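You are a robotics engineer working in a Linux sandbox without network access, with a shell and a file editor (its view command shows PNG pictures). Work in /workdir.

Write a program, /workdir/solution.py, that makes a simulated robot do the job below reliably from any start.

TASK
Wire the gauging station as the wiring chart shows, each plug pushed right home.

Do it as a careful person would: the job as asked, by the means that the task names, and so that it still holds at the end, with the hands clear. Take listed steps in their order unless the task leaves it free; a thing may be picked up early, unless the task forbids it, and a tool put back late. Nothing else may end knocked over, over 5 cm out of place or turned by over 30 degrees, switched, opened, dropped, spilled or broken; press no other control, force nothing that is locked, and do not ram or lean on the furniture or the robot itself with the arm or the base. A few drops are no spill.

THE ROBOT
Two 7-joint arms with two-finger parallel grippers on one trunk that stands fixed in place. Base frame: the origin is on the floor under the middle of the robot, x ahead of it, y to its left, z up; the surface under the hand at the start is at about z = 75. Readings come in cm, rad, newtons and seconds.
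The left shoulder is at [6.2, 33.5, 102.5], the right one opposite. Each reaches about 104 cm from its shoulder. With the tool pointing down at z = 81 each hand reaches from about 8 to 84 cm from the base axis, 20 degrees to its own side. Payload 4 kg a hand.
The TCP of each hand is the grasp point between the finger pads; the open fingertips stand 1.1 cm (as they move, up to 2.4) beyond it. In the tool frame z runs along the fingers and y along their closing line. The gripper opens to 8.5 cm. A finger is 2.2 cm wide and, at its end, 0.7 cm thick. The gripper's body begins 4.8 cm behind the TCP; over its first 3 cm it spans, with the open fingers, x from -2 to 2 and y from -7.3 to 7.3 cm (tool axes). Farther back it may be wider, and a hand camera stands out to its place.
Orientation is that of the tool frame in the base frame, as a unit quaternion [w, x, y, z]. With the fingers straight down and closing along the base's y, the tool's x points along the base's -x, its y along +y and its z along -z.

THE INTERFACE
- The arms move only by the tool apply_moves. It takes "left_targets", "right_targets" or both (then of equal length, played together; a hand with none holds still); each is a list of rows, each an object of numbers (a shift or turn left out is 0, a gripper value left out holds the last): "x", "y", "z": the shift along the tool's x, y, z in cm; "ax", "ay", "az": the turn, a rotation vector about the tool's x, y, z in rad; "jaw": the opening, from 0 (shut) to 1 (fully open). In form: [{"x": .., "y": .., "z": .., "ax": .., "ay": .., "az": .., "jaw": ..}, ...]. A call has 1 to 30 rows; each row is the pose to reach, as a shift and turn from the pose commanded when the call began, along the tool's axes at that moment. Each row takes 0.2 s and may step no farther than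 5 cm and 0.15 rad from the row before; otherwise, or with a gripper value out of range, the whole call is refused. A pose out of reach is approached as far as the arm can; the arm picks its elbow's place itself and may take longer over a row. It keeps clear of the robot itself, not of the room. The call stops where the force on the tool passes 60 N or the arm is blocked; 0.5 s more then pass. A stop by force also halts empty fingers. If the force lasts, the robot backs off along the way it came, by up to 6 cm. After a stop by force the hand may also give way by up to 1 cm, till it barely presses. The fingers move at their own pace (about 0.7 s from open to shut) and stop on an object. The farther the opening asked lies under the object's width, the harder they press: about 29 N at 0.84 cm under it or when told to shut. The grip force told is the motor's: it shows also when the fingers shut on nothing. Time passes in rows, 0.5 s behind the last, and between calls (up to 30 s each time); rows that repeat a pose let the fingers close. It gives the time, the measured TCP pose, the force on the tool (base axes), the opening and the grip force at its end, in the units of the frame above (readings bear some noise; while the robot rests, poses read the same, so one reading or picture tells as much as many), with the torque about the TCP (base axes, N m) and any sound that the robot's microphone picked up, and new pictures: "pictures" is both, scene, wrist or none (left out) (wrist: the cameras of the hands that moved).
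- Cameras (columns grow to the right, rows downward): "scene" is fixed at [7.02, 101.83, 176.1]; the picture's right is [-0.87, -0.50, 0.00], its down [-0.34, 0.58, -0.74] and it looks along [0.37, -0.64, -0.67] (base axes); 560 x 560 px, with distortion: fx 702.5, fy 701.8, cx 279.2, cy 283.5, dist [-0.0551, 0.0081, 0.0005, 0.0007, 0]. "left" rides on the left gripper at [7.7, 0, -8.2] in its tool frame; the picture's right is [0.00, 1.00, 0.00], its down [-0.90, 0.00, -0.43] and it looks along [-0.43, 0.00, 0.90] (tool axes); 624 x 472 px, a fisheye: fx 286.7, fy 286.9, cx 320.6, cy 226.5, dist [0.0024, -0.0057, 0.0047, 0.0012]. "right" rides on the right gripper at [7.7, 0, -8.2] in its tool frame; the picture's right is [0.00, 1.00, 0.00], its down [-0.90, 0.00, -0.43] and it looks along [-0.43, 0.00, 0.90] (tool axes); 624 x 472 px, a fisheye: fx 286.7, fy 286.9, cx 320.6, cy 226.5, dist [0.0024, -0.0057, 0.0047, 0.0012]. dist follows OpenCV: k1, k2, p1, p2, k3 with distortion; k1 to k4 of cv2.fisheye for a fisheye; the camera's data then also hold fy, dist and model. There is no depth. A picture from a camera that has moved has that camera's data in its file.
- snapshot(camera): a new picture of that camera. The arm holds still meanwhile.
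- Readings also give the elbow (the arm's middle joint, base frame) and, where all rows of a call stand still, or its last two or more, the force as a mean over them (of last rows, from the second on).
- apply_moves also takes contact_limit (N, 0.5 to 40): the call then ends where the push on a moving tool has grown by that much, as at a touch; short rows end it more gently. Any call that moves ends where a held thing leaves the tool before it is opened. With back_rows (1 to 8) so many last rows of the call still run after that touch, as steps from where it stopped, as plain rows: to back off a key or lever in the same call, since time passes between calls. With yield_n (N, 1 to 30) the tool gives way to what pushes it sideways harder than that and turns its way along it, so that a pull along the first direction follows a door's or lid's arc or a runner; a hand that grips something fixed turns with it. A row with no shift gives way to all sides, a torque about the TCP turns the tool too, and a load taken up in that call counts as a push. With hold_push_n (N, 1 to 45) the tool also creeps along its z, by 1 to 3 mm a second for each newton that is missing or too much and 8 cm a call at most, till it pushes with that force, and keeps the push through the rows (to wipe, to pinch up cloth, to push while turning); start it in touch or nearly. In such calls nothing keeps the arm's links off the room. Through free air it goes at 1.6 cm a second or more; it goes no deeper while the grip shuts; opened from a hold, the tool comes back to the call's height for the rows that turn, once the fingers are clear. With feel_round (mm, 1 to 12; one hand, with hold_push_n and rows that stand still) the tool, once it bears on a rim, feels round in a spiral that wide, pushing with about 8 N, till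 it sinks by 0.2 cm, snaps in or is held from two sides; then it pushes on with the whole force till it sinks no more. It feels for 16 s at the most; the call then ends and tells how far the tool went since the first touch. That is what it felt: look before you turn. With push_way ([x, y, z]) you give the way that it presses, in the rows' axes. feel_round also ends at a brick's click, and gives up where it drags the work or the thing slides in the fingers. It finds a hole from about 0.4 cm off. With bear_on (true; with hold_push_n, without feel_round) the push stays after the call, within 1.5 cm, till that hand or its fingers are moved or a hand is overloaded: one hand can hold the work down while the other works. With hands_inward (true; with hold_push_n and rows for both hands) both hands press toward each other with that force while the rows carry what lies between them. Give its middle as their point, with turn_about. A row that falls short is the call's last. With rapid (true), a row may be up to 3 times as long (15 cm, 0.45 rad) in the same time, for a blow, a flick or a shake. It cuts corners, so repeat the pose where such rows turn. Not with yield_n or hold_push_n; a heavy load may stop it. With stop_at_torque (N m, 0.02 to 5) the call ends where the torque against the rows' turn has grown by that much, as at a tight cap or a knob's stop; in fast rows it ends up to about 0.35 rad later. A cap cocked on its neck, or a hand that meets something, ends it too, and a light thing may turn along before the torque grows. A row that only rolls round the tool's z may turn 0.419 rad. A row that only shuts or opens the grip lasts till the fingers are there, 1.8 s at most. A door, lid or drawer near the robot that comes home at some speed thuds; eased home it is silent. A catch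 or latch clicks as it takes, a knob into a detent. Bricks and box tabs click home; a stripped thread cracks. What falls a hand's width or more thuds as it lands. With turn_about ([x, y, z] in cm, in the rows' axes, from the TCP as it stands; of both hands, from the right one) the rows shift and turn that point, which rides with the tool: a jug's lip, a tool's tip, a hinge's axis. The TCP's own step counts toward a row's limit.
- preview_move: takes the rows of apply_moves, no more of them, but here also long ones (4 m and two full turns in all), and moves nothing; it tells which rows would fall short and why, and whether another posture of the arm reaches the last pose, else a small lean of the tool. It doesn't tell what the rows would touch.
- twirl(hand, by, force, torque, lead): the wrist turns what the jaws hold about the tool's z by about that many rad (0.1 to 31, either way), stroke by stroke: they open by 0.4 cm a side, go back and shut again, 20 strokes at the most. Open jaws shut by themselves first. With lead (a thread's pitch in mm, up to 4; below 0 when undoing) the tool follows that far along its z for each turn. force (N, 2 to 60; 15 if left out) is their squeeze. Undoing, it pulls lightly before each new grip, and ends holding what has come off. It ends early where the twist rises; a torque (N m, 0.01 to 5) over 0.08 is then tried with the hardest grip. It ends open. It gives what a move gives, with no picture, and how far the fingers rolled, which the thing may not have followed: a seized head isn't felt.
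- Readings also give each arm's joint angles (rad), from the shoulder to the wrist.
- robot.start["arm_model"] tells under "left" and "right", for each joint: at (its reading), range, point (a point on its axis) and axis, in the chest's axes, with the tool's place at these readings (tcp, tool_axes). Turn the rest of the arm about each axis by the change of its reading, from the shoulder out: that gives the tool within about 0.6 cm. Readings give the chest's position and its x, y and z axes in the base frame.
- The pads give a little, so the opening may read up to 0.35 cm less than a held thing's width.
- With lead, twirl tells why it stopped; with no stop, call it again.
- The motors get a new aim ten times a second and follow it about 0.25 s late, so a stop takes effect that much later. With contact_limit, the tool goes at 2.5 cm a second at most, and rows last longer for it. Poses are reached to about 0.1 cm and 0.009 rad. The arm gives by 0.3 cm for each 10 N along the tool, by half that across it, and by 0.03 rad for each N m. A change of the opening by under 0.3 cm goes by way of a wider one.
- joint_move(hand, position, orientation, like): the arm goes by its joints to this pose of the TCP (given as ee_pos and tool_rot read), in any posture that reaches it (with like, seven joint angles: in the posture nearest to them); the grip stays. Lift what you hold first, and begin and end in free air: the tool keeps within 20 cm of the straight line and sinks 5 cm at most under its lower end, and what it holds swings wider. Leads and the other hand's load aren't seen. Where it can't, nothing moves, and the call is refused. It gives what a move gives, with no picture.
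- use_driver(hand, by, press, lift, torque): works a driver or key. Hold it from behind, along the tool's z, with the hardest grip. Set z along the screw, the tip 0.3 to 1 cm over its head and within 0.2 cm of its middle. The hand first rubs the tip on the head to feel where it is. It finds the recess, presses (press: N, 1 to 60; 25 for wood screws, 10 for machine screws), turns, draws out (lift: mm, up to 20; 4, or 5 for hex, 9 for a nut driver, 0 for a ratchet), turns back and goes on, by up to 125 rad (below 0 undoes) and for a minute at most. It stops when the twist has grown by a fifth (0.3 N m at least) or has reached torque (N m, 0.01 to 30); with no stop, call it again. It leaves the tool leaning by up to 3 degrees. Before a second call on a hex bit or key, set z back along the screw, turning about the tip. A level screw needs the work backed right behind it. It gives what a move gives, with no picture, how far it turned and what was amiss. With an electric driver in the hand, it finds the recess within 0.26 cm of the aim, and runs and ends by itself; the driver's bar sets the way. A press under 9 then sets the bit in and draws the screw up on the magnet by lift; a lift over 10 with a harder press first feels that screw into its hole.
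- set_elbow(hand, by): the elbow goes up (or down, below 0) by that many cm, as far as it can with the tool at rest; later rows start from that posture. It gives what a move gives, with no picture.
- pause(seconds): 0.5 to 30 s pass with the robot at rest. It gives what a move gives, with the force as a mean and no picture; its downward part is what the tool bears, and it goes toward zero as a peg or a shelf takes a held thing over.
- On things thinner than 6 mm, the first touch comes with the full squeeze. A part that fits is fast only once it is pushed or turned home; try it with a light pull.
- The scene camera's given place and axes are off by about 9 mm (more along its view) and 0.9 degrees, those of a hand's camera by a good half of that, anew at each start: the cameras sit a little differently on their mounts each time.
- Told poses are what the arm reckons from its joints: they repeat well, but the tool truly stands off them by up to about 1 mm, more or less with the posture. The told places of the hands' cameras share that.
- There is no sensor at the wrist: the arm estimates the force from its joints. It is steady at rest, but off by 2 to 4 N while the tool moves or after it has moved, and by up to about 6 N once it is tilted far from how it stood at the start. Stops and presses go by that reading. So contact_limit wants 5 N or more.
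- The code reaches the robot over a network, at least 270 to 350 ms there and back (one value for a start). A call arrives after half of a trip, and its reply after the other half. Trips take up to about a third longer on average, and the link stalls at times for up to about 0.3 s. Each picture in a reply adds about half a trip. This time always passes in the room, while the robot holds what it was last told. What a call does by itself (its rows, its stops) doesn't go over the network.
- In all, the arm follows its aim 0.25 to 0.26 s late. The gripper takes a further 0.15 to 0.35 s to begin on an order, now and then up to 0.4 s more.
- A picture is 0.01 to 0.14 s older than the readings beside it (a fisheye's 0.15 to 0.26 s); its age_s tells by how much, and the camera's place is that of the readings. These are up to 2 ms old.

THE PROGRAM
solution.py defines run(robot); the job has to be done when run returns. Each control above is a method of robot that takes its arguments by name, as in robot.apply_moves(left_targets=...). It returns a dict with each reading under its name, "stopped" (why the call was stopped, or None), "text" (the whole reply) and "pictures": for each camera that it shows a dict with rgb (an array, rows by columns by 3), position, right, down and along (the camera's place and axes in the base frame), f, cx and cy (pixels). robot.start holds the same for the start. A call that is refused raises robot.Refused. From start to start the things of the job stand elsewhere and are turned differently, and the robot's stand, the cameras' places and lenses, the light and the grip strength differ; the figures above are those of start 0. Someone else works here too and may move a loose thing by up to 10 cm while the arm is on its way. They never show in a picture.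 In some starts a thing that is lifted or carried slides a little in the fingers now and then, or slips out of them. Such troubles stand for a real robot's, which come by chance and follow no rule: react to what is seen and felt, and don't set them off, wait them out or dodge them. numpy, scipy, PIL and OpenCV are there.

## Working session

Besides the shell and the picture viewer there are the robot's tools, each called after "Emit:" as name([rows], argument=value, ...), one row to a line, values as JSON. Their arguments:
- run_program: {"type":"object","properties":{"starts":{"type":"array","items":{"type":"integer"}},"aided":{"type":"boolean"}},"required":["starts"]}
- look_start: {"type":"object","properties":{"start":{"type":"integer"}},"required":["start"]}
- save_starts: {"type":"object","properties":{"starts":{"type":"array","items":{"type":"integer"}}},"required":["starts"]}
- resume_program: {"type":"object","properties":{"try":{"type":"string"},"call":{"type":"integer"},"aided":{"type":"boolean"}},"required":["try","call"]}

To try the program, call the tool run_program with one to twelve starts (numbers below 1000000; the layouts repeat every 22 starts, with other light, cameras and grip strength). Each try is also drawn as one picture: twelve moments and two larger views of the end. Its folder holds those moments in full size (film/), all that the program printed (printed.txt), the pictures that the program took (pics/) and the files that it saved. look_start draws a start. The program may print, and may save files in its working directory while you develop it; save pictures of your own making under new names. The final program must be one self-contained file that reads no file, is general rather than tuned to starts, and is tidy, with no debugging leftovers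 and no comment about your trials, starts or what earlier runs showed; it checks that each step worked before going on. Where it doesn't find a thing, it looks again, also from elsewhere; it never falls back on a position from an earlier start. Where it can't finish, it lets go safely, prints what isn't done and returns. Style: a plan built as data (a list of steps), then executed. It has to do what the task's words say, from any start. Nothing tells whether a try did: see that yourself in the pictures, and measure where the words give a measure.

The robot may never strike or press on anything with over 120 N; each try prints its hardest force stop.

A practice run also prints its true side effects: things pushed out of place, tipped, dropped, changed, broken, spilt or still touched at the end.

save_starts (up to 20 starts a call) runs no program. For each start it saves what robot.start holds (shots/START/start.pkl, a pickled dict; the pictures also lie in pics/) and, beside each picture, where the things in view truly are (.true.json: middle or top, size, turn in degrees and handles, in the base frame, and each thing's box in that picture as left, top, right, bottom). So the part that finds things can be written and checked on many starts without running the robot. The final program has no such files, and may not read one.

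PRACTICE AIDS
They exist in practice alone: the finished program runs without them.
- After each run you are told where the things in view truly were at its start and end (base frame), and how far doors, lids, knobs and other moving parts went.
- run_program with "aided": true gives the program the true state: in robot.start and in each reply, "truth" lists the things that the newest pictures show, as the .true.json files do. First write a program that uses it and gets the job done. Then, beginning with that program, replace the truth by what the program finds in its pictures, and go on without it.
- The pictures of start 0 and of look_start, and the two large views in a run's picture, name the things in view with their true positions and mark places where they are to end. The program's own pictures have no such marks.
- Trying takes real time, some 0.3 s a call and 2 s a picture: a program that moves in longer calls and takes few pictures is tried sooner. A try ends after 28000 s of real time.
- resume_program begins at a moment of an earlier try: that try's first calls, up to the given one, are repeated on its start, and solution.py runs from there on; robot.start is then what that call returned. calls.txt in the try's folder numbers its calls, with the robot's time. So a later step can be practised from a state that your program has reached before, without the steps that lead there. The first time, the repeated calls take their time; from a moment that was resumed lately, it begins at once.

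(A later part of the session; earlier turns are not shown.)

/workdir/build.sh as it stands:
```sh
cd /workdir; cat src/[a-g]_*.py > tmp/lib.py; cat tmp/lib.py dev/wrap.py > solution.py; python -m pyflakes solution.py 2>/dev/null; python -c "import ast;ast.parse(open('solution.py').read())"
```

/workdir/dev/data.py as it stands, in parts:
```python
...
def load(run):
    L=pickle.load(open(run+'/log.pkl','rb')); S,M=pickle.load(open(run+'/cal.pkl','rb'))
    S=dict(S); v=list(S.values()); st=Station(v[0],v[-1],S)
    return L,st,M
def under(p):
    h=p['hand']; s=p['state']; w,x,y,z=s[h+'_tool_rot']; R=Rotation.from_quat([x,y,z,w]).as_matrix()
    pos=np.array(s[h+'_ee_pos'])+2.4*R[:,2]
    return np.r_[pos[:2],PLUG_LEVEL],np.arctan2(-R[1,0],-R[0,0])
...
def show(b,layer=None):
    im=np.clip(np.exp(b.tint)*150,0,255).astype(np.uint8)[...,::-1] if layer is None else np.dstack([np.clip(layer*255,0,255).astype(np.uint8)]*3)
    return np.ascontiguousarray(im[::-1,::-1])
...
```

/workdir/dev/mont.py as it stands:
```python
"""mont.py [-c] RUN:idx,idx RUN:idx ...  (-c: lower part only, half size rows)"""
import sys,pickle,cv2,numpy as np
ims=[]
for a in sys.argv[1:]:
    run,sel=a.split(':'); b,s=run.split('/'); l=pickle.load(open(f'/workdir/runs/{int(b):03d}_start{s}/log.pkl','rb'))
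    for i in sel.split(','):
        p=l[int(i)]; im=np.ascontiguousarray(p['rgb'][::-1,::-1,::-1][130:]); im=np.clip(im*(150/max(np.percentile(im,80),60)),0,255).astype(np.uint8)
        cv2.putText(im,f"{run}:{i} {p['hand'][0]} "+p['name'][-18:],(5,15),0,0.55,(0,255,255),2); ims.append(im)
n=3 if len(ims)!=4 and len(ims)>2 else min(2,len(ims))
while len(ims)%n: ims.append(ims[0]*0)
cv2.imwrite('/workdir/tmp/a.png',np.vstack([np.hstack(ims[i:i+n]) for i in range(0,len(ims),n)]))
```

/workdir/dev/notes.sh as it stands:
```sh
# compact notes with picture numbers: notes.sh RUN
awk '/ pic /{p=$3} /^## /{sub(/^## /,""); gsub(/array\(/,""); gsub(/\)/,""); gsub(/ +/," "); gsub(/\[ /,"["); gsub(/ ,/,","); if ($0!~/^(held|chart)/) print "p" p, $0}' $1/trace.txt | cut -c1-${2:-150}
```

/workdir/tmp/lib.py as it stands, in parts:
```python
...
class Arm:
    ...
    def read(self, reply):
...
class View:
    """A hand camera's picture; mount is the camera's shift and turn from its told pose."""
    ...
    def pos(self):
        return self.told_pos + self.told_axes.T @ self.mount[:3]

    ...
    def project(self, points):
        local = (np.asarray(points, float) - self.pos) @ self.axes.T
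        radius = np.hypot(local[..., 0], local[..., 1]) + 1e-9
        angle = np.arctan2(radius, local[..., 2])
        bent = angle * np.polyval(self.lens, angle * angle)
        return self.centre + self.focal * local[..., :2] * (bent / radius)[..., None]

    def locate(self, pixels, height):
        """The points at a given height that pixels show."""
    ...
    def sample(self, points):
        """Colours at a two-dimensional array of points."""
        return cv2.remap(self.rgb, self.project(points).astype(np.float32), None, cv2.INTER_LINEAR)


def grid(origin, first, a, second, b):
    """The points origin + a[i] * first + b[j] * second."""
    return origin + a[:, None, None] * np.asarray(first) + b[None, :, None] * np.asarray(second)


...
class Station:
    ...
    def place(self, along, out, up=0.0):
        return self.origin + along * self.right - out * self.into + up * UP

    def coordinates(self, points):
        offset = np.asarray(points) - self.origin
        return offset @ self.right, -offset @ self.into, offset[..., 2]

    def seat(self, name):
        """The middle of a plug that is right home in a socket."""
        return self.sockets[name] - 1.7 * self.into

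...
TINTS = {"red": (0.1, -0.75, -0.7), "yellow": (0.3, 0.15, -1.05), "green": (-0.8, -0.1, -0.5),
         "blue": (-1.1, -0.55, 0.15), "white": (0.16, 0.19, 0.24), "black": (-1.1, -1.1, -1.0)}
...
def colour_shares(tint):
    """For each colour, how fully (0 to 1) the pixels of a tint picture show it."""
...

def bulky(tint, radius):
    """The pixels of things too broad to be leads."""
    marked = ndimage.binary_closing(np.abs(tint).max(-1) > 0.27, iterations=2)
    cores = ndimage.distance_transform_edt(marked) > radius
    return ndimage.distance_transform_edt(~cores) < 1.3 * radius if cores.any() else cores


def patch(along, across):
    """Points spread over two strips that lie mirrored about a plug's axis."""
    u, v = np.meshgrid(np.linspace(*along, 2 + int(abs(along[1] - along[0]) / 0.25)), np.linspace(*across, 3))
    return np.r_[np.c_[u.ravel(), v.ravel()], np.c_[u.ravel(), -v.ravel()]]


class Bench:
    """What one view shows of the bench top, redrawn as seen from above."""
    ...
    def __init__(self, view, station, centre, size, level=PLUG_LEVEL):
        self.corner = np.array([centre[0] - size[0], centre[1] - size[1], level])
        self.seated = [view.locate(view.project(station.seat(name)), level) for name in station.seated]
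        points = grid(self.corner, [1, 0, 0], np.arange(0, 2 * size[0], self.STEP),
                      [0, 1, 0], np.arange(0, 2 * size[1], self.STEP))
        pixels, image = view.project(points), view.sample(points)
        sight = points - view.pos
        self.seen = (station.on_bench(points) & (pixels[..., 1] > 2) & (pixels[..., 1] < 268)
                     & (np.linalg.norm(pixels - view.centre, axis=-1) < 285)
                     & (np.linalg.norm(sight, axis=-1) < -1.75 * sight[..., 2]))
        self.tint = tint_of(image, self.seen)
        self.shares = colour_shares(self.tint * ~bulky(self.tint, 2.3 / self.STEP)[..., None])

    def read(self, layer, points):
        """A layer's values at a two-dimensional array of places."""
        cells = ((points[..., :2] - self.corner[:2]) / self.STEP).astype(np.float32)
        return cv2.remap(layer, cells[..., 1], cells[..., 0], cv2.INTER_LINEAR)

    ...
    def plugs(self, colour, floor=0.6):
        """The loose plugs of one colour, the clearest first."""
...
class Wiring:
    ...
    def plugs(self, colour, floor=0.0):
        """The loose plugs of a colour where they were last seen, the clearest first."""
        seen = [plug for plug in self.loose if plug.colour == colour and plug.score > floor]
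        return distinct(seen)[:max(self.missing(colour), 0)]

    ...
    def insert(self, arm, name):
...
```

View /workdir/tmp/a1.png

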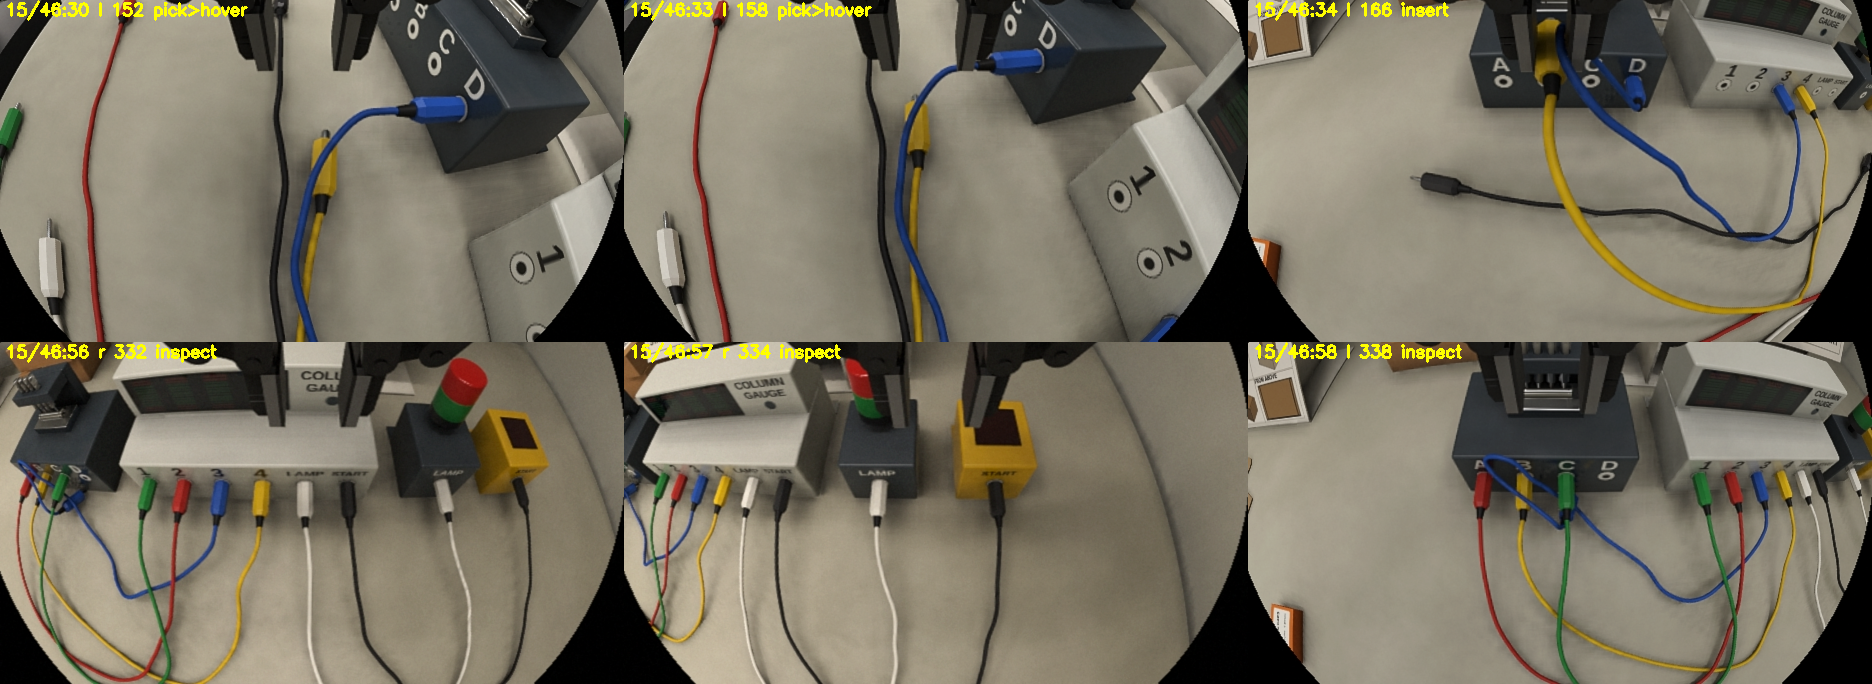

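View /workdir/tmp/a.png

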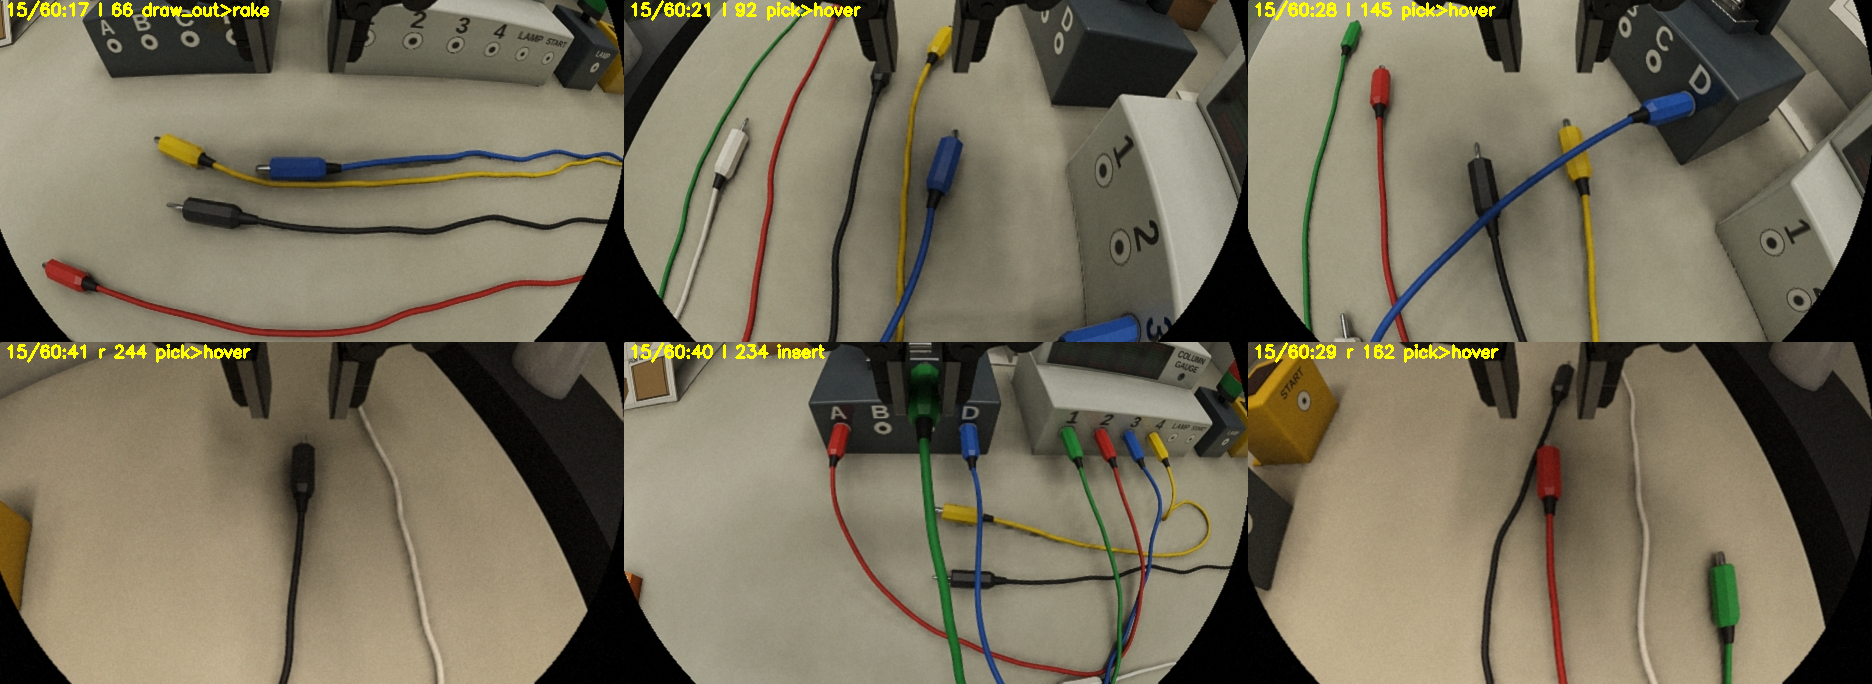

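```bash
cd /workdir && cat > dev/brief.sh <<'E'
# brief.sh RUN [n]: notes without the routine lines
sh dev/notes.sh runs/$1 100 | awk '{k=$0; sub(/^p[0-9]+ /,"",k); if (!(k in seen)) print; seen[k]=1}' | grep -v -E 'grip False -?0.[01] 0.[14]5 -?0.[0-2][0-9]? 1\.(4|39|41|38)$|hover [a-z]+ \(\[-?0\.[0-9]*, -?0\.[0-9 ]*, .* 0\.[89][0-9]*$|insert .* True' | head -${2:-60}
E
sh dev/brief.sh 015_start50 62; echo; sh dev/brief.sh 015_start56 60 | tail -n +9
```

```text
p14 draw out yellow [[66.23, 5.8, -1.46, 0.86], [11.36, 10.7, 1.66, 0.79]]
p14 rake yellow [66.23 5.8 -1.46 2.8 0. 0. ]
p15 draw out yellow [[65.82, 9.91, -1.78, 0.98], [11.36, 10.7, 1.66, 0.79]]
p15 draw out red [[-4.02, 19.1, 1.78, 0.92], [49.08, 5.87, -1.28, 0.91]]
p15 rake red [49.08 5.87 -1.28 2.87 0. 0. ]
p16 draw out red [[49.47, 9.32, -1.54, 0.97], [-4.02, 19.1, 1.78, 0.92]]
p16 draw out blue [[62.32, 17.95, -1.63, 0.91], [7.42, 15.4, 1.46, 0.82]]
p16 draw out green [[48.6, 31.3, -1.6, 0.94], [-6.54, 30.1, 1.57, 0.92]]
p16 draw out black [[-8.14, 13.4, 1.57, 0.91], [47.08, 12.45, -1.57, 0.85]]
p16 draw out white [[71.06, 21.8, -1.54, 0.93], [15.86, 23.4, 1.6, 0.8 ]]
p16 yellow unit 4 [[65.82, 9.91, -1.78, 0.98], [11.36, 10.7, 1.66, 0.79]]
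p18 yellow probe B [[11.36, 10.7, 1.66, 0.79]]
p19 hover yellow ([1.6, -2.69, 0. ], -0.12, 0.97
p21 red unit 2 [[49.47, 9.32, -1.54, 0.97], [-4.02, 19.1, 1.78, 0.92]]
p22 hover red ([-1.43, 4.49, 0. ], 0.55, 0.99
p23 hover red None
p23 the red plug is not where it can be taken
p25 red unit 2 [[45.08, 10.64, -0.99, 0.79], [-4.11, 19.2, 1.78, 0.92]]
p28 red unit 2 [[44.81, 10.76, -0.96, 0.93], [-4.19, 19.17, 1.78, 0.92]]
p28 rake red [44.81 10.76 -0.96 7.76 0. 0. ]
p30 red unit 2 [[46.21, 14.56, -1.4, 0.93], [-4.19, 19.17, 1.78, 0.92]]
p30 rake red [46.21 14.56 -1.4 11.56 0. 0. ]
p32 red unit 2 [[46.53, 18.2, -1.72, 0.92], [-4.19, 19.17, 1.78, 0.92]]
p32 rake red [46.53 18.2 -1.72 15.2 0. 0. ]
p33 red unit 2 [[46.36, 21.51, -1.92, 0.97], [-4.19, 19.17, 1.78, 0.92]]
p33 rake red [46.36 21.51 -1.92 18.51 0. 0. ]
p34 red probe A [[-4.19, 19.17, 1.78, 0.92], [46.7, 24.83, -1.89, 0.96]]
p36 red unit 2 [[46.7, 24.83, -1.89, 0.96]]
p36 the red plug lies where the fingers cannot get at it
p36 blue unit 3 [[61.74, 18.13, -1.34, 0.91], [7.39, 15.33, 1.43, 0.79]]
p37 hover blue ([-2.63, 2.2, 0. ], 0.37, 0.98
p39 blue probe D [[7.39, 15.33, 1.43, 0.79]]
p40 hover blue ([1.4, -2.57, 0. ], -0.26, 0.95
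p42 insert probe D False [0.54 -0.11 0.5 ]
p42 rock [-0. -0.17 -0.04] 0.0 0.0 False [-26. 1.2 5. ]
p42 rock [-0. -0.17 -0.04] 0.1 0.0 False [-25.8 1.4 3.1]
p42 rock [-0. -0.17 -0.04] -0.1 0.0 False [-25.1 0.4 -0.2]
p42 rock [-0. -0.17 -0.04] 0.0 0.08 False [-24.1 -1.1 -2.8]
p42 rock [-0. -0.17 -0.04] 0.0 -0.08 False [-25.1 -1.8 -4.7]
p42 rock [-0. -0.17 -0.04] 0.2 0.0 False [-25.1 -8.1 -2.1]
p42 the blue plug did not snap into probe D
p48 blue probe D []
p48 no loose blue plug is in sight
p72 green unit 1 [[48.53, 31.38, -1.6, 0.91], [-6.39, 30.1, 1.57, 0.88]]
p74 green probe C [[-6.39, 30.1, 1.57, 0.88]]
p75 hover green ([-0.03, -2.52, 0. ], -0.03, 0.96
p77 black start sensor [[45.18, 25.46, -1.86, 0.88], [-7.09, 13.2, 1.6, 0.9 ]]
p78 tow [75.13 28.03 40.03] [1. -0.2 -2.4]
p80 black unit start [[36.08, 17.43, 1.25, 0.8 ]]
p84 white signal lamp [[70.3, 21.9, -1.37, 0.92], [15.86, 23.4, 1.6, 0.82]]
p86 white unit lamp [[15.86, 23.4, 1.6, 0.82]]
p87 hover white None
p87 the white plug is not where it can be taken
p88 white unit lamp [[17.99, 23.17, 1.6, 0.77]]
p89 hover white ([0., 0.58, 0. ], 0.0, 0.73
p94 inspect ['probe B', 'probe D', 'unit 2'] []
p101 draw out red [[33.22, 15.4, -1.46, 0.73]]
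p107 draw out yellow []
p109 draw out blue [[13.69, 3.28, 0.46, 0.72]]
p109 rake blue [13.69 3.28 0.46 1.45 0. 0.99]
p110 draw out blue [[13.06, 6.63, 0.29, 0.96]]
p112 red unit 2 [[33.28, 15.4, -1.46, 0.71]]

p16 draw out black [[42.15, 12.85, -1.72, 0.96], [-12.66, 4.2, 1.37, 0.9 ]]
p16 draw out white [[8.42, 23., 1.57, 0.86], [63., 19.88, -1.49, 0.84]]
p16 yellow unit 4 [[64.5, 7.51, -1.6, 0.85], [9.69, 8.8, 1.72, 0.94]]
p17 hover yellow ([-1.37, -0.34, 0. ], -0.11, 0.96
p19 yellow probe B [[9.69, 8.8, 1.72, 0.94]]
p20 hover yellow ([1.9, -3.3, 0. ], -0.26, 0.96
p24 blue unit 3 [[68.16, 14.82, -1.57, 0.9 ], [13., 14.54, 1.54, 0.84]]
p26 blue probe D [[13., 14.54, 1.54, 0.84]]
p27 hover blue None
p27 the blue plug is not where it can be taken
p33 blue probe D [[15.33, 17.07, 1.57, 0.62]]
p40 blue probe D []
p40 no loose blue plug is in sight
p58 red unit 2 [[52.75, 20.51, -1.22, 0.88], [-1.28, 25.41, 1.54, 0.92]]
p59 grip False 0.0 0.15 -0.0 1.44
p60 red probe A [[-1.28, 25.41, 1.54, 0.92]]
p61 hover red ([-0.77, -2.53, 0. ], 0.0, 0.97
p63 green unit 1 [[63.23, 33.19, -1.66, 0.91], [8.3, 29.29, 1.54, 0.8 ]]
p65 green probe C [[8.3, 29.29, 1.54, 0.8 ]]
p66 hover green ([-0.2, -2.59, 0. ], -0.38, 0.96
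p69 black start sensor [[42.02, 12.85, -1.69, 0.85], [-12.57, 4.23, 1.34, 0.91]]
p70 hover black ([0.13, -0.18, 0. ], 0.0, 0.67
p70 tow [75.21 16.68 40.03] [-1.1 -1. -0.5]
p72 black unit start [[40.23, 13.08, 1.08, 0.9 ]]
p76 white signal lamp [[63.05, 19.81, -1.48, 0.84], [8.43, 23.03, 1.57, 0.75]]
p77 tow [75.22 24.05 39.97] [-1.1 -0.4 -0.7]
p79 white unit lamp [[40.67, 20.41, 1.49, 0.81]]
p85 inspect ['probe D'] []
p87 draw out blue [[15.41, 17.27, 1.34, 0.79]]
p87 blue probe D [[15.41, 17.27, 1.34, 0.79]]
p93 inspect [] []
p93 Done: every plug is home.
```

```bash
cd /workdir && python dev/mont.py 15/50:22,23,27,33,41,42,93,92,109 && cp tmp/a.png tmp/a1.png && python dev/mont.py 15/56:27,33,88; sed -n '/pic 41 /,/pic 43 /p' runs/015_start50/trace.txt | cut -c1-260 | grep -v '## rock' | head -24
```

```text
226 pic 41 left pick>hover
## hover blue (array([0.07, 0.08, 0.  ]), 0.0, 0.93)
227 509.5 apply left [47.32 24.64 83.05] F [ 1.   0.3 -0.8] w 2.56 lean 0.33 ey 34 pick>grip 
228 510.5 apply left [47.39 24.59 81.  ] F [-0.8 -0.3 -1.5] w 2.56 lean 0.32 ey 34 pick>grip>lower 
229 512.3 apply left [47.38 24.64 78.85] F [-0.9  0.3 -0.3] w 2.56 lean 0.31 ey 33 pick>grip>lower 
230 514.5 apply left [47.36 24.64 78.02] F [-0.4  0.3 -0.1] w 2.56 lean 0.31 ey 33 pick>grip>lower 
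231 516.7 apply left [47.42 24.59 78.2 ] F [ 0.1 -0.6  4.6] w 1.41 lean 0.31 ey 33 pick>grip 
## grip False 0.0 0.45 0.18 1.41
232 519.2 apply left [47.36 24.66 90.97] F [-0.6  0.4 -0.7] w 1.41 lean 0.32 ey 36 pick ['heard: pop']
233 524.1 joint left [53.97 23.79 91.  ] F [ 0.2 -0.1 -1.5] w 1.41 lean 0.32 ey 38 insert>travel 
234 pic 42 left insert
## held
235 526.0 apply left [56.94 23.77 86.95] F [-0.4  0.6 -1.7] w 1.41 lean 0.34 ey 37 insert 
236 529.1 apply left [56.95 23.82 81.44] F [-1.   0.5 -0.1] w 1.41 lean 0.32 ey 36 insert 
237 545.6 apply left [59.83 23.72 82.03] F [-1.6  1.4  0.1] w 1.41 lean 0.42 ey 38 insert ['the left tool went since the first touch: [1.22, -0.03, 0.56]', 'stopped in row 3 (left hand): it sank and bears again, or is held from two sides; the commanded pose is
## insert probe D False [ 0.54 -0.11  0.5 ]
238 548.4 apply left [59.72 23.73 81.6 ] F [-26.    1.2   5. ] w 1.41 lean 0.35 ey 37 insert>rock 
239 551.2 apply left [59.47 23.72 81.36] F [-25.8   1.4   3.1] w 1.41 lean 0.21 ey 34 insert>rock 
240 554.0 apply left [59.87 23.75 81.74] F [-25.1   0.4  -0.2] w 1.41 lean 0.41 ey 39 insert>rock 
241 556.8 apply left [59.57 23.59 81.56] F [-24.1  -1.1  -2.8] w 1.41 lean 0.31 ey 36 insert>rock 
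242 559.6 apply left [59.68 23.85 81.63] F [-25.1  -1.8  -4.7] w 1.41 lean 0.36 ey 38 insert>rock 
243 562.4 apply left [59.28 23.15 81.44] F [-25.1  -8.1  -2.1] w 0.32 lean 0.00 ey 28 insert>rock 
## the blue plug did not snap into probe D
244 565.6 apply left [59.13 23.05 81.41] F [-0.7 -0.1 -1.3] w 2.53 lean 0.00 ey 28 recover>release 
```

View /workdir/tmp/a1.png

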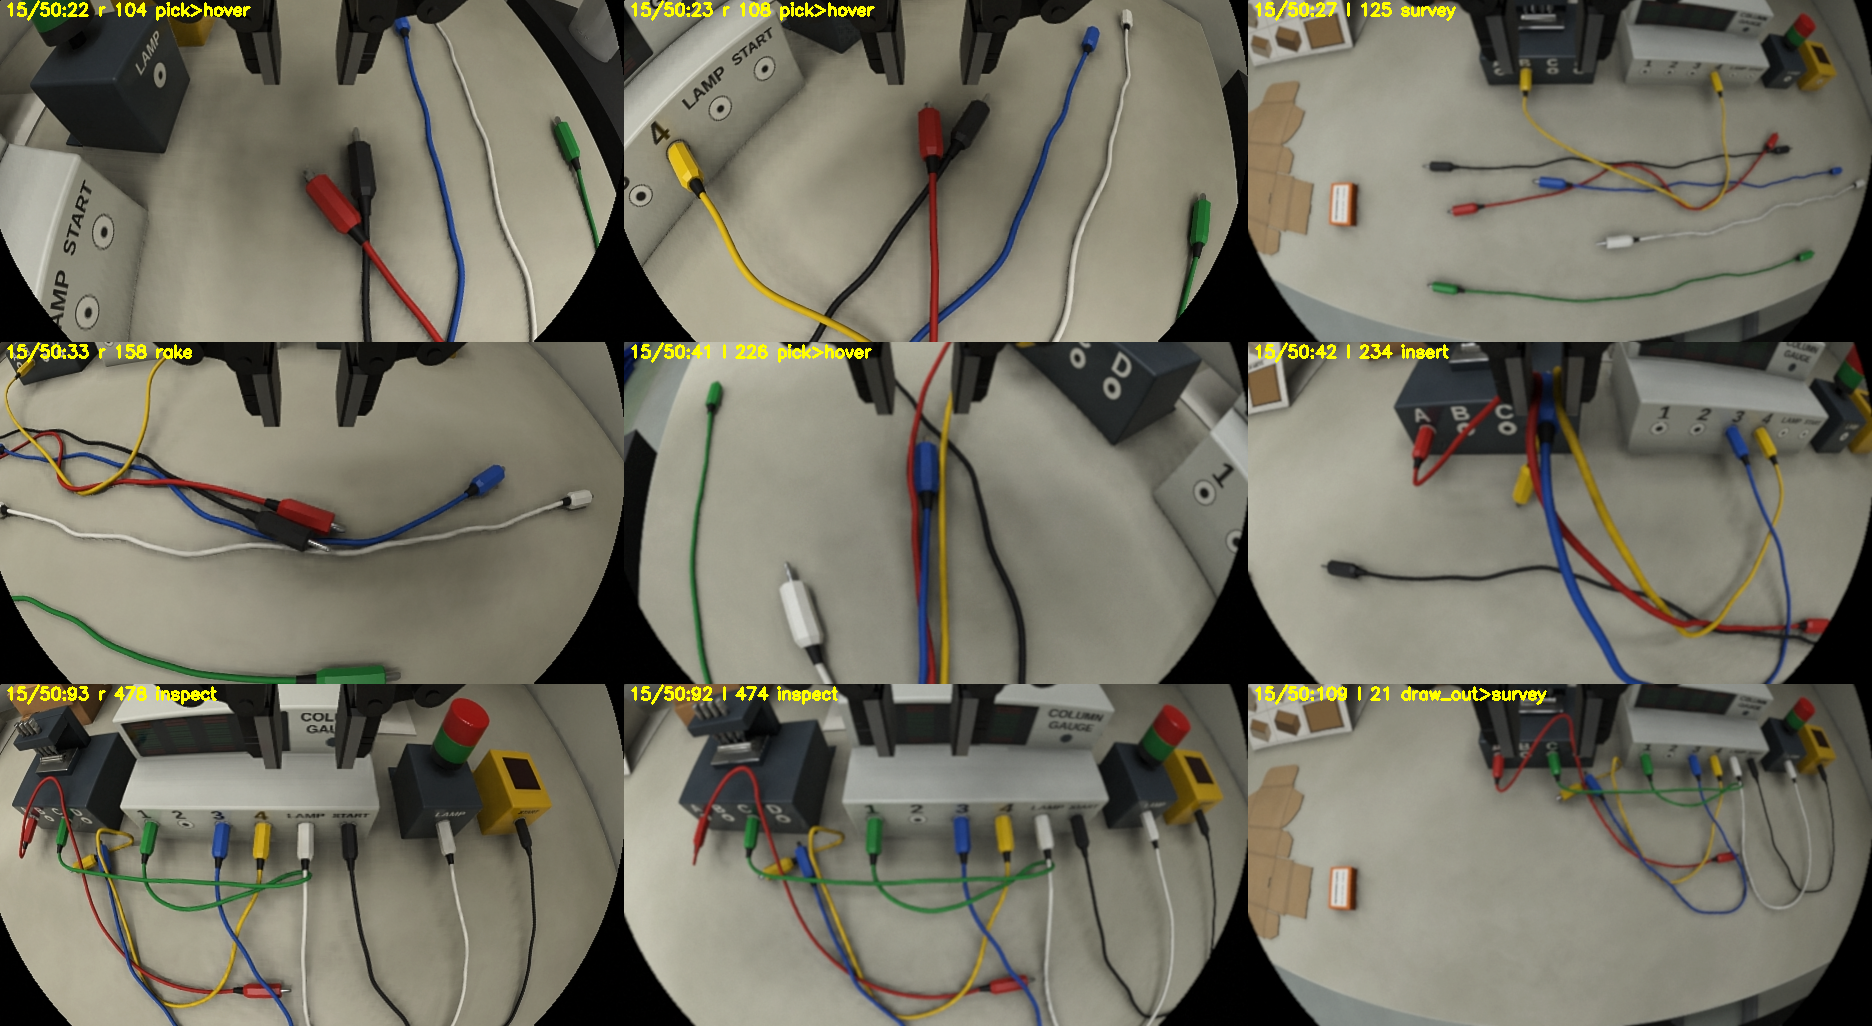

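View /workdir/tmp/a.png

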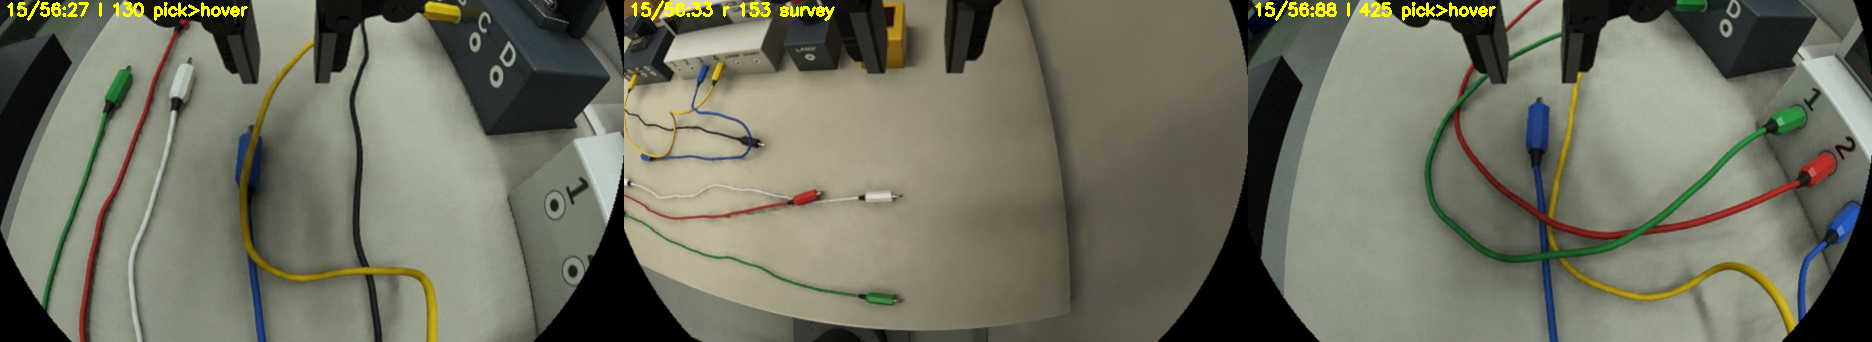

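```bash
cd /workdir && grep -h -E '## insert .* False|## comb|pop' runs/015_*/trace.txt | sed 's/.*heard/heard/' | cut -c1-60 | sort | uniq -c | sort -rn | head -20; grep -c 'insert .* True' runs/015_*/trace.txt | awk -F: '{s+=$2} END{print s" snaps"}'; grep -H -B3 'pop' runs/01[345]_*/trace.txt | grep pop | cut -c1-170
cat > tmp/t24.py <<'E'
import sys; sys.path.insert(0,'dev')
from data import *
ims=[]
for run,i,col in ((60,41,'black'),(50,23,'red'),(50,87,'white'),(56,27,'blue')):
    L,st,M=load('runs/015_start%d'%run); p=L[i]; st.seated=p['seated']; v=View(p,M[p['hand']])
    b=Bench(v,st,under(p)[0],(12,12)); print([(round(q.score,2),q.pos-under(p)[0]) for q in b.plugs(col,0.3)])
    ims.append(np.vstack([show(b),show(b,bulky(b.tint,23)*1.0),show(b,b.shares[col])]))
L,st,M=load('runs/015_start46'); p=L[58]; v=View(p,M[p['hand']]); seat=st.seat('probe C'); b=Bench(v,st,seat,(12,12),seat[2])
ims.append(np.vstack([show(b),show(b,bulky(b.tint,23)*1.0),show(b,b.shares['green'])]))
cv2.imwrite('tmp/a.png',np.hstack(ims))
E
python tmp/t24.py
```

```text
      3 heard: pop']
      3 ## comb 1 0.0
      1 heard: pop, pop', 'stopped in row 4 (left hand): the force o
      1 ## insert probe D False [ 0.54 -0.11  0.5 ]
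145 snaps
runs/014_start26/trace.txt:385 892.1 joint right [58.58  2.8  93.12] F [ 3.3  2.2 -1. ] w 2.48 lean 0.35 ey -10 inspect>travel ['heard: pop']
runs/014_start29/trace.txt:613 1568.0 joint right [59.04 -6.03 90.97] F [-1.9  1.2 -1.3] w 1.4 lean 0.33 ey -14 insert>travel ['heard: pop, pop']
runs/014_start30/trace.txt:261 604.2 joint right [49.21 19.66 91.  ] F [-1.7 -1.8 -0.2] w 1.41 lean 0.53 ey -1 lay_down>go_above>travel ['heard: pop']
runs/015_start46/trace.txt:172 429.4 apply left [59.54 21.37 90.93] F [1.4 0.8 0. ] w 2.49 lean 0.41 ey 37 insert>release>rise ['heard: pop']
runs/015_start46/trace.txt:370 955.0 apply left [56.48 16.8  77.67] F [0.5 2.2 2. ] w 0.32 lean -0.05 ey 23 push_home>rock ['heard: pop, pop', 'stopped in row 4 (left han
runs/015_start50/trace.txt:232 519.2 apply left [47.36 24.66 90.97] F [-0.6  0.4 -0.7] w 1.41 lean 0.32 ey 36 pick ['heard: pop']
runs/015_start50/trace.txt:529 1324.2 apply left [53.62 21.54 85.21] F [-0.2  0.8 -1.7] w 2.64 lean 0.26 ey 34 draw_out>rake ['heard: pop']
[]
[(0.45, array([-2.64,  3.35,  0.  ])), (0.39, array([-5.05,  8.32,  0.  ]))]
[(0.57, array([ 0.16, -1.5 ,  0.  ])), (0.37, array([ 0.59, -5.96,  0.  ])), (0.31, array([-0.42, -9.91,  0.  ]))]
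[(0.52, array([-2.55, -1.8 ,  0.  ]))]
```

View /workdir/tmp/a.png

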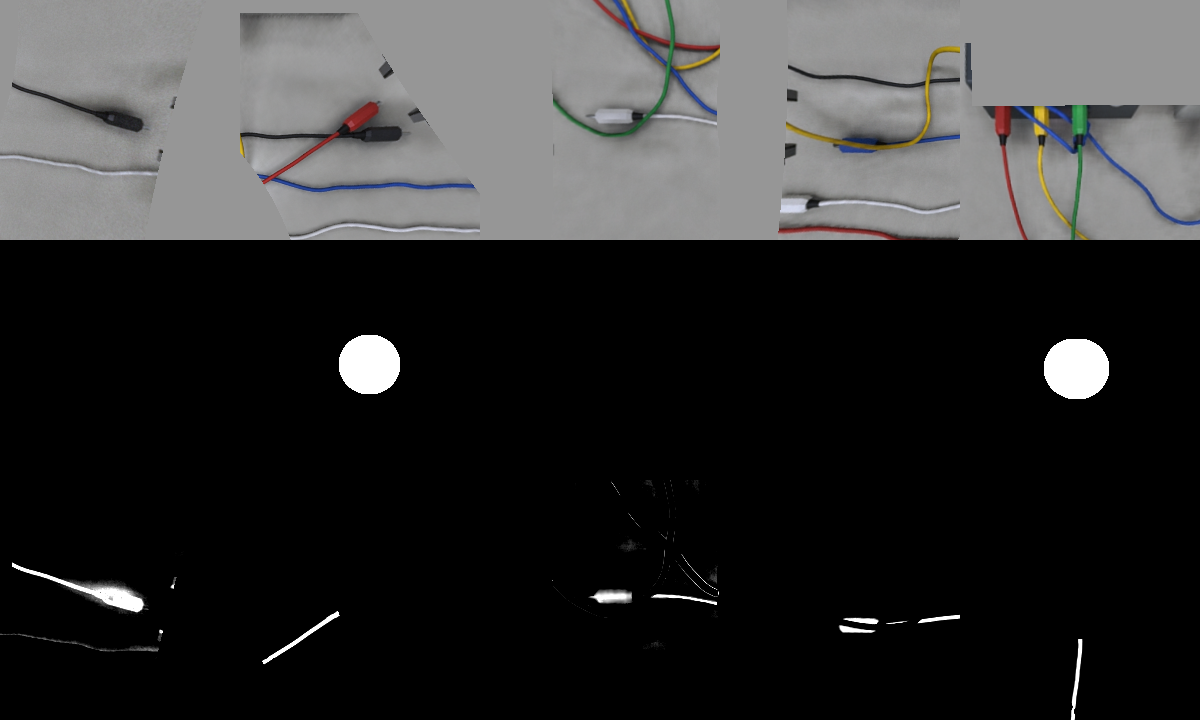

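```bash
cd /workdir && cat > tmp/t25.py <<'E'
import sys; sys.path.insert(0,'dev')
import data
from data import *
L,st,M=load('runs/015_start60'); p=L[41]; st.seated=p['seated']; v=View(p,M[p['hand']]); b=Bench(v,st,under(p)[0],(12,12)); print(under(p)[0], np.array(b.seated))
data.bulky=lambda t,r: np.zeros(t.shape[:2],bool)
for run in sorted(glob.glob('runs/01[45]_*'))[::2]:
    L,st,M=load(run); i=[k for k,p in enumerate(L) if 'survey' in p['name']][:2]
    o=[]
    for k in i:
        p=L[k]; v=View(p,M[p['hand']]); b=Bench(v,st,st.place(st.coordinates(v.pos)[0],16),(22,40))
        for c in TINTS: o+=['%s%.0f(%.0f,%.0f)'%(c[0] if c!='black' else 'k',q.score*100,*st.coordinates(q.pos)[:2]) for q in b.plugs(c,0.5) if q.score<0.72 or st.coordinates(q.pos)[0]<-15]
    print(run[5:],' '.join(o))
E
python tmp/t25.py
```

```text
[ 40.47 -25.01  75.7 ] [[ 45.92 -15.65  75.7 ]
 [ 41.7  -21.86  75.7 ]
 [ 48.35 -12.93  75.7 ]
 [ 44.3  -17.73  75.7 ]
 [ 40.97 -23.35  75.7 ]
 [ 43.19 -19.33  75.7 ]
 [ 41.38 -22.47  75.7 ]]
014_start22 y67(20,2) g54(43,33) w54(45,16)
014_start26 
014_start29 
014_start32 b71(19,3) w67(46,8) w54(42,7) w50(31,6) b70(19,3) w60(16,22)
014_start37 k54(37,11)
014_start42 y72(19,3)
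015_start44 y72(20,2) k51(46,7)
015_start48 y58(17,7)
015_start50 w57(46,18) w60(16,23)
015_start56 
015_start60 
015_start64 y67(20,2)
```

```bash
cd /workdir && cat > dev/ed.py <<'E'
def sub(path, old, new):
    s=open(path).read(); assert s.count(old)==1, (s.count(old),old); open(path,'w').write(s.replace(old,new))
def cut(path, a, b, new=''):
    s=open(path).read(); i=s.index(a); j=s.index(b,i); open(path,'w').write(s[:i]+new+s[j:])
A,B,C,D,P,F,G=['/workdir/src/'+n+'.py' for n in 'a_head b_arm c_view d_station e_plugs f_chart g_job'.split()]
E
python - <<'E'
exec(open('/workdir/dev/ed.py').read())
cut(P,'def bulky(','def patch(')
sub(P,'colour_shares(self.tint * ~bulky(self.tint, 2.3 / self.STEP)[..., None])','colour_shares(self.tint)')
sub(P,'''        self.seated = [view.locate(view.project(station.seat(name)), level) for name in station.seated]
''','''        sights = [station.seat(name) - view.pos for name in station.seated]
        self.seated = [view.pos + sight * (level - view.pos[2]) / sight[2] for sight in sights]
''')
E
sh build.sh
cat > tmp/t26.py <<'E'
import sys; sys.path.insert(0,'dev')
from data import *
out=[]
for run in sorted(glob.glob('runs/01[45]_*')):
    L,st,M=load(run); c=None; cols={}
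    for l in open(run+'/trace.txt'):
        m=re.match(r'## hover (\w+)',l)
        if m: c=m.group(1)
        m=re.match(r'\d+ pic (\d+) \w+ insert',l)
        if m: cols[int(m.group(1))]=c
    for i,c in cols.items():
        p=L[i]; h=p['hand']; s=p['state']; w,x,y,z=s[h+'_tool_rot']; R=Rotation.from_quat([x,y,z,w]).as_matrix()
        prev=next(q for q in L[i::-1] if q['hand']==h and 'hover' in q['name'])
        out.append(dict(run=run[5:],i=i,c=c,view=View(p,M[h]),pos=np.array(s[h+'_ee_pos']),rot=R,w=s[h+'_gripper_width'],ref=np.median(prev['rgb'][60:260,120:500].reshape(-1,3),0)))
pickle.dump([{k:(v if k!='view' else v.__dict__) for k,v in o.items()} for o in [dict(o) for o in out] if not o['view'].__dict__.update(rgb=o['view'].rgb.astype(np.uint8))],open('/tmp/held.pkl','wb'))
print(len(out))
E
python tmp/t26.py
cat > tmp/t27.py <<'E'
import sys; sys.path.insert(0,'dev')
from data import *
H=pickle.load(open('/tmp/held.pkl','rb'))
res=[]
for o in H:
    v=View.__new__(View); v.__dict__=o['view']; v.rgb=v.rgb.astype(np.float32)
    axis=o['rot']@np.array([-np.cos(.2),0,np.sin(.2)]); centre=o['pos']+o['rot']@[-0.2,0,2.0]; side=o['rot'][:,1]
    top=centre-0.5*o['rot'][:,2]
    im=v.sample(grid(top,axis,np.arange(-3,3,0.04),side,np.arange(-1.6,1.6,0.04)))
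    sh=colour_shares(np.log((im+3)/(o['ref']+3)).astype(np.float32))
    box=(slice(38,113),slice(20,60))
    f={c:ndimage.binary_opening(sh[c][box]>0.6,np.ones((3,3))).sum()*0.0016 for c in ('red','yellow','green','blue') if c!=o['c']}
    k=max(f,key=f.get); im=np.clip(im/o['ref'].mean()*170,0,255).astype(np.uint8)[::-1,::-1,::-1].copy()
    cv2.rectangle(im,(20,37),(60,112),(255,0,255),1); cv2.putText(im,'%.2f%s'%(f[k],k[0]),(2,12),0,.4,(0,255,255),1);cv2.putText(im,o['run'][2]+'/'+o['run'][9:]+':%d'%o['i'],(2,146),0,.36,(0,255,255),1)
    res.append((f[k],(sh[o['c']][box]>.6).mean(),o['c'],im))
res.sort(key=lambda r:-r[0]); print([round(r[0],2) for r in res[:40]])
ims=[r[3] for r in res[:24]]+[r[3] for r in res[40::22][:12]]
cv2.imwrite('tmp/a.png',cv2.resize(np.vstack([np.hstack(ims[i:i+12]) for i in range(0,36,12)]),None,fx=1.5,fy=1.5))
E
python tmp/t27.py
```

```text
288
[1.13, 0.9, 0.74, 0.13, 0.11, 0.08, 0.08, 0.07, 0.05, 0.03, 0.03, 0.03, 0.01, 0.0, 0.0, 0.0, 0.0, 0.0, 0.0, 0.0, 0.0, 0.0, 0.0, 0.0, 0.0, 0.0, 0.0, 0.0, 0.0, 0.0, 0.0, 0.0, 0.0, 0.0, 0.0, 0.0, 0.0, 0.0, 0.0, 0.0]
```

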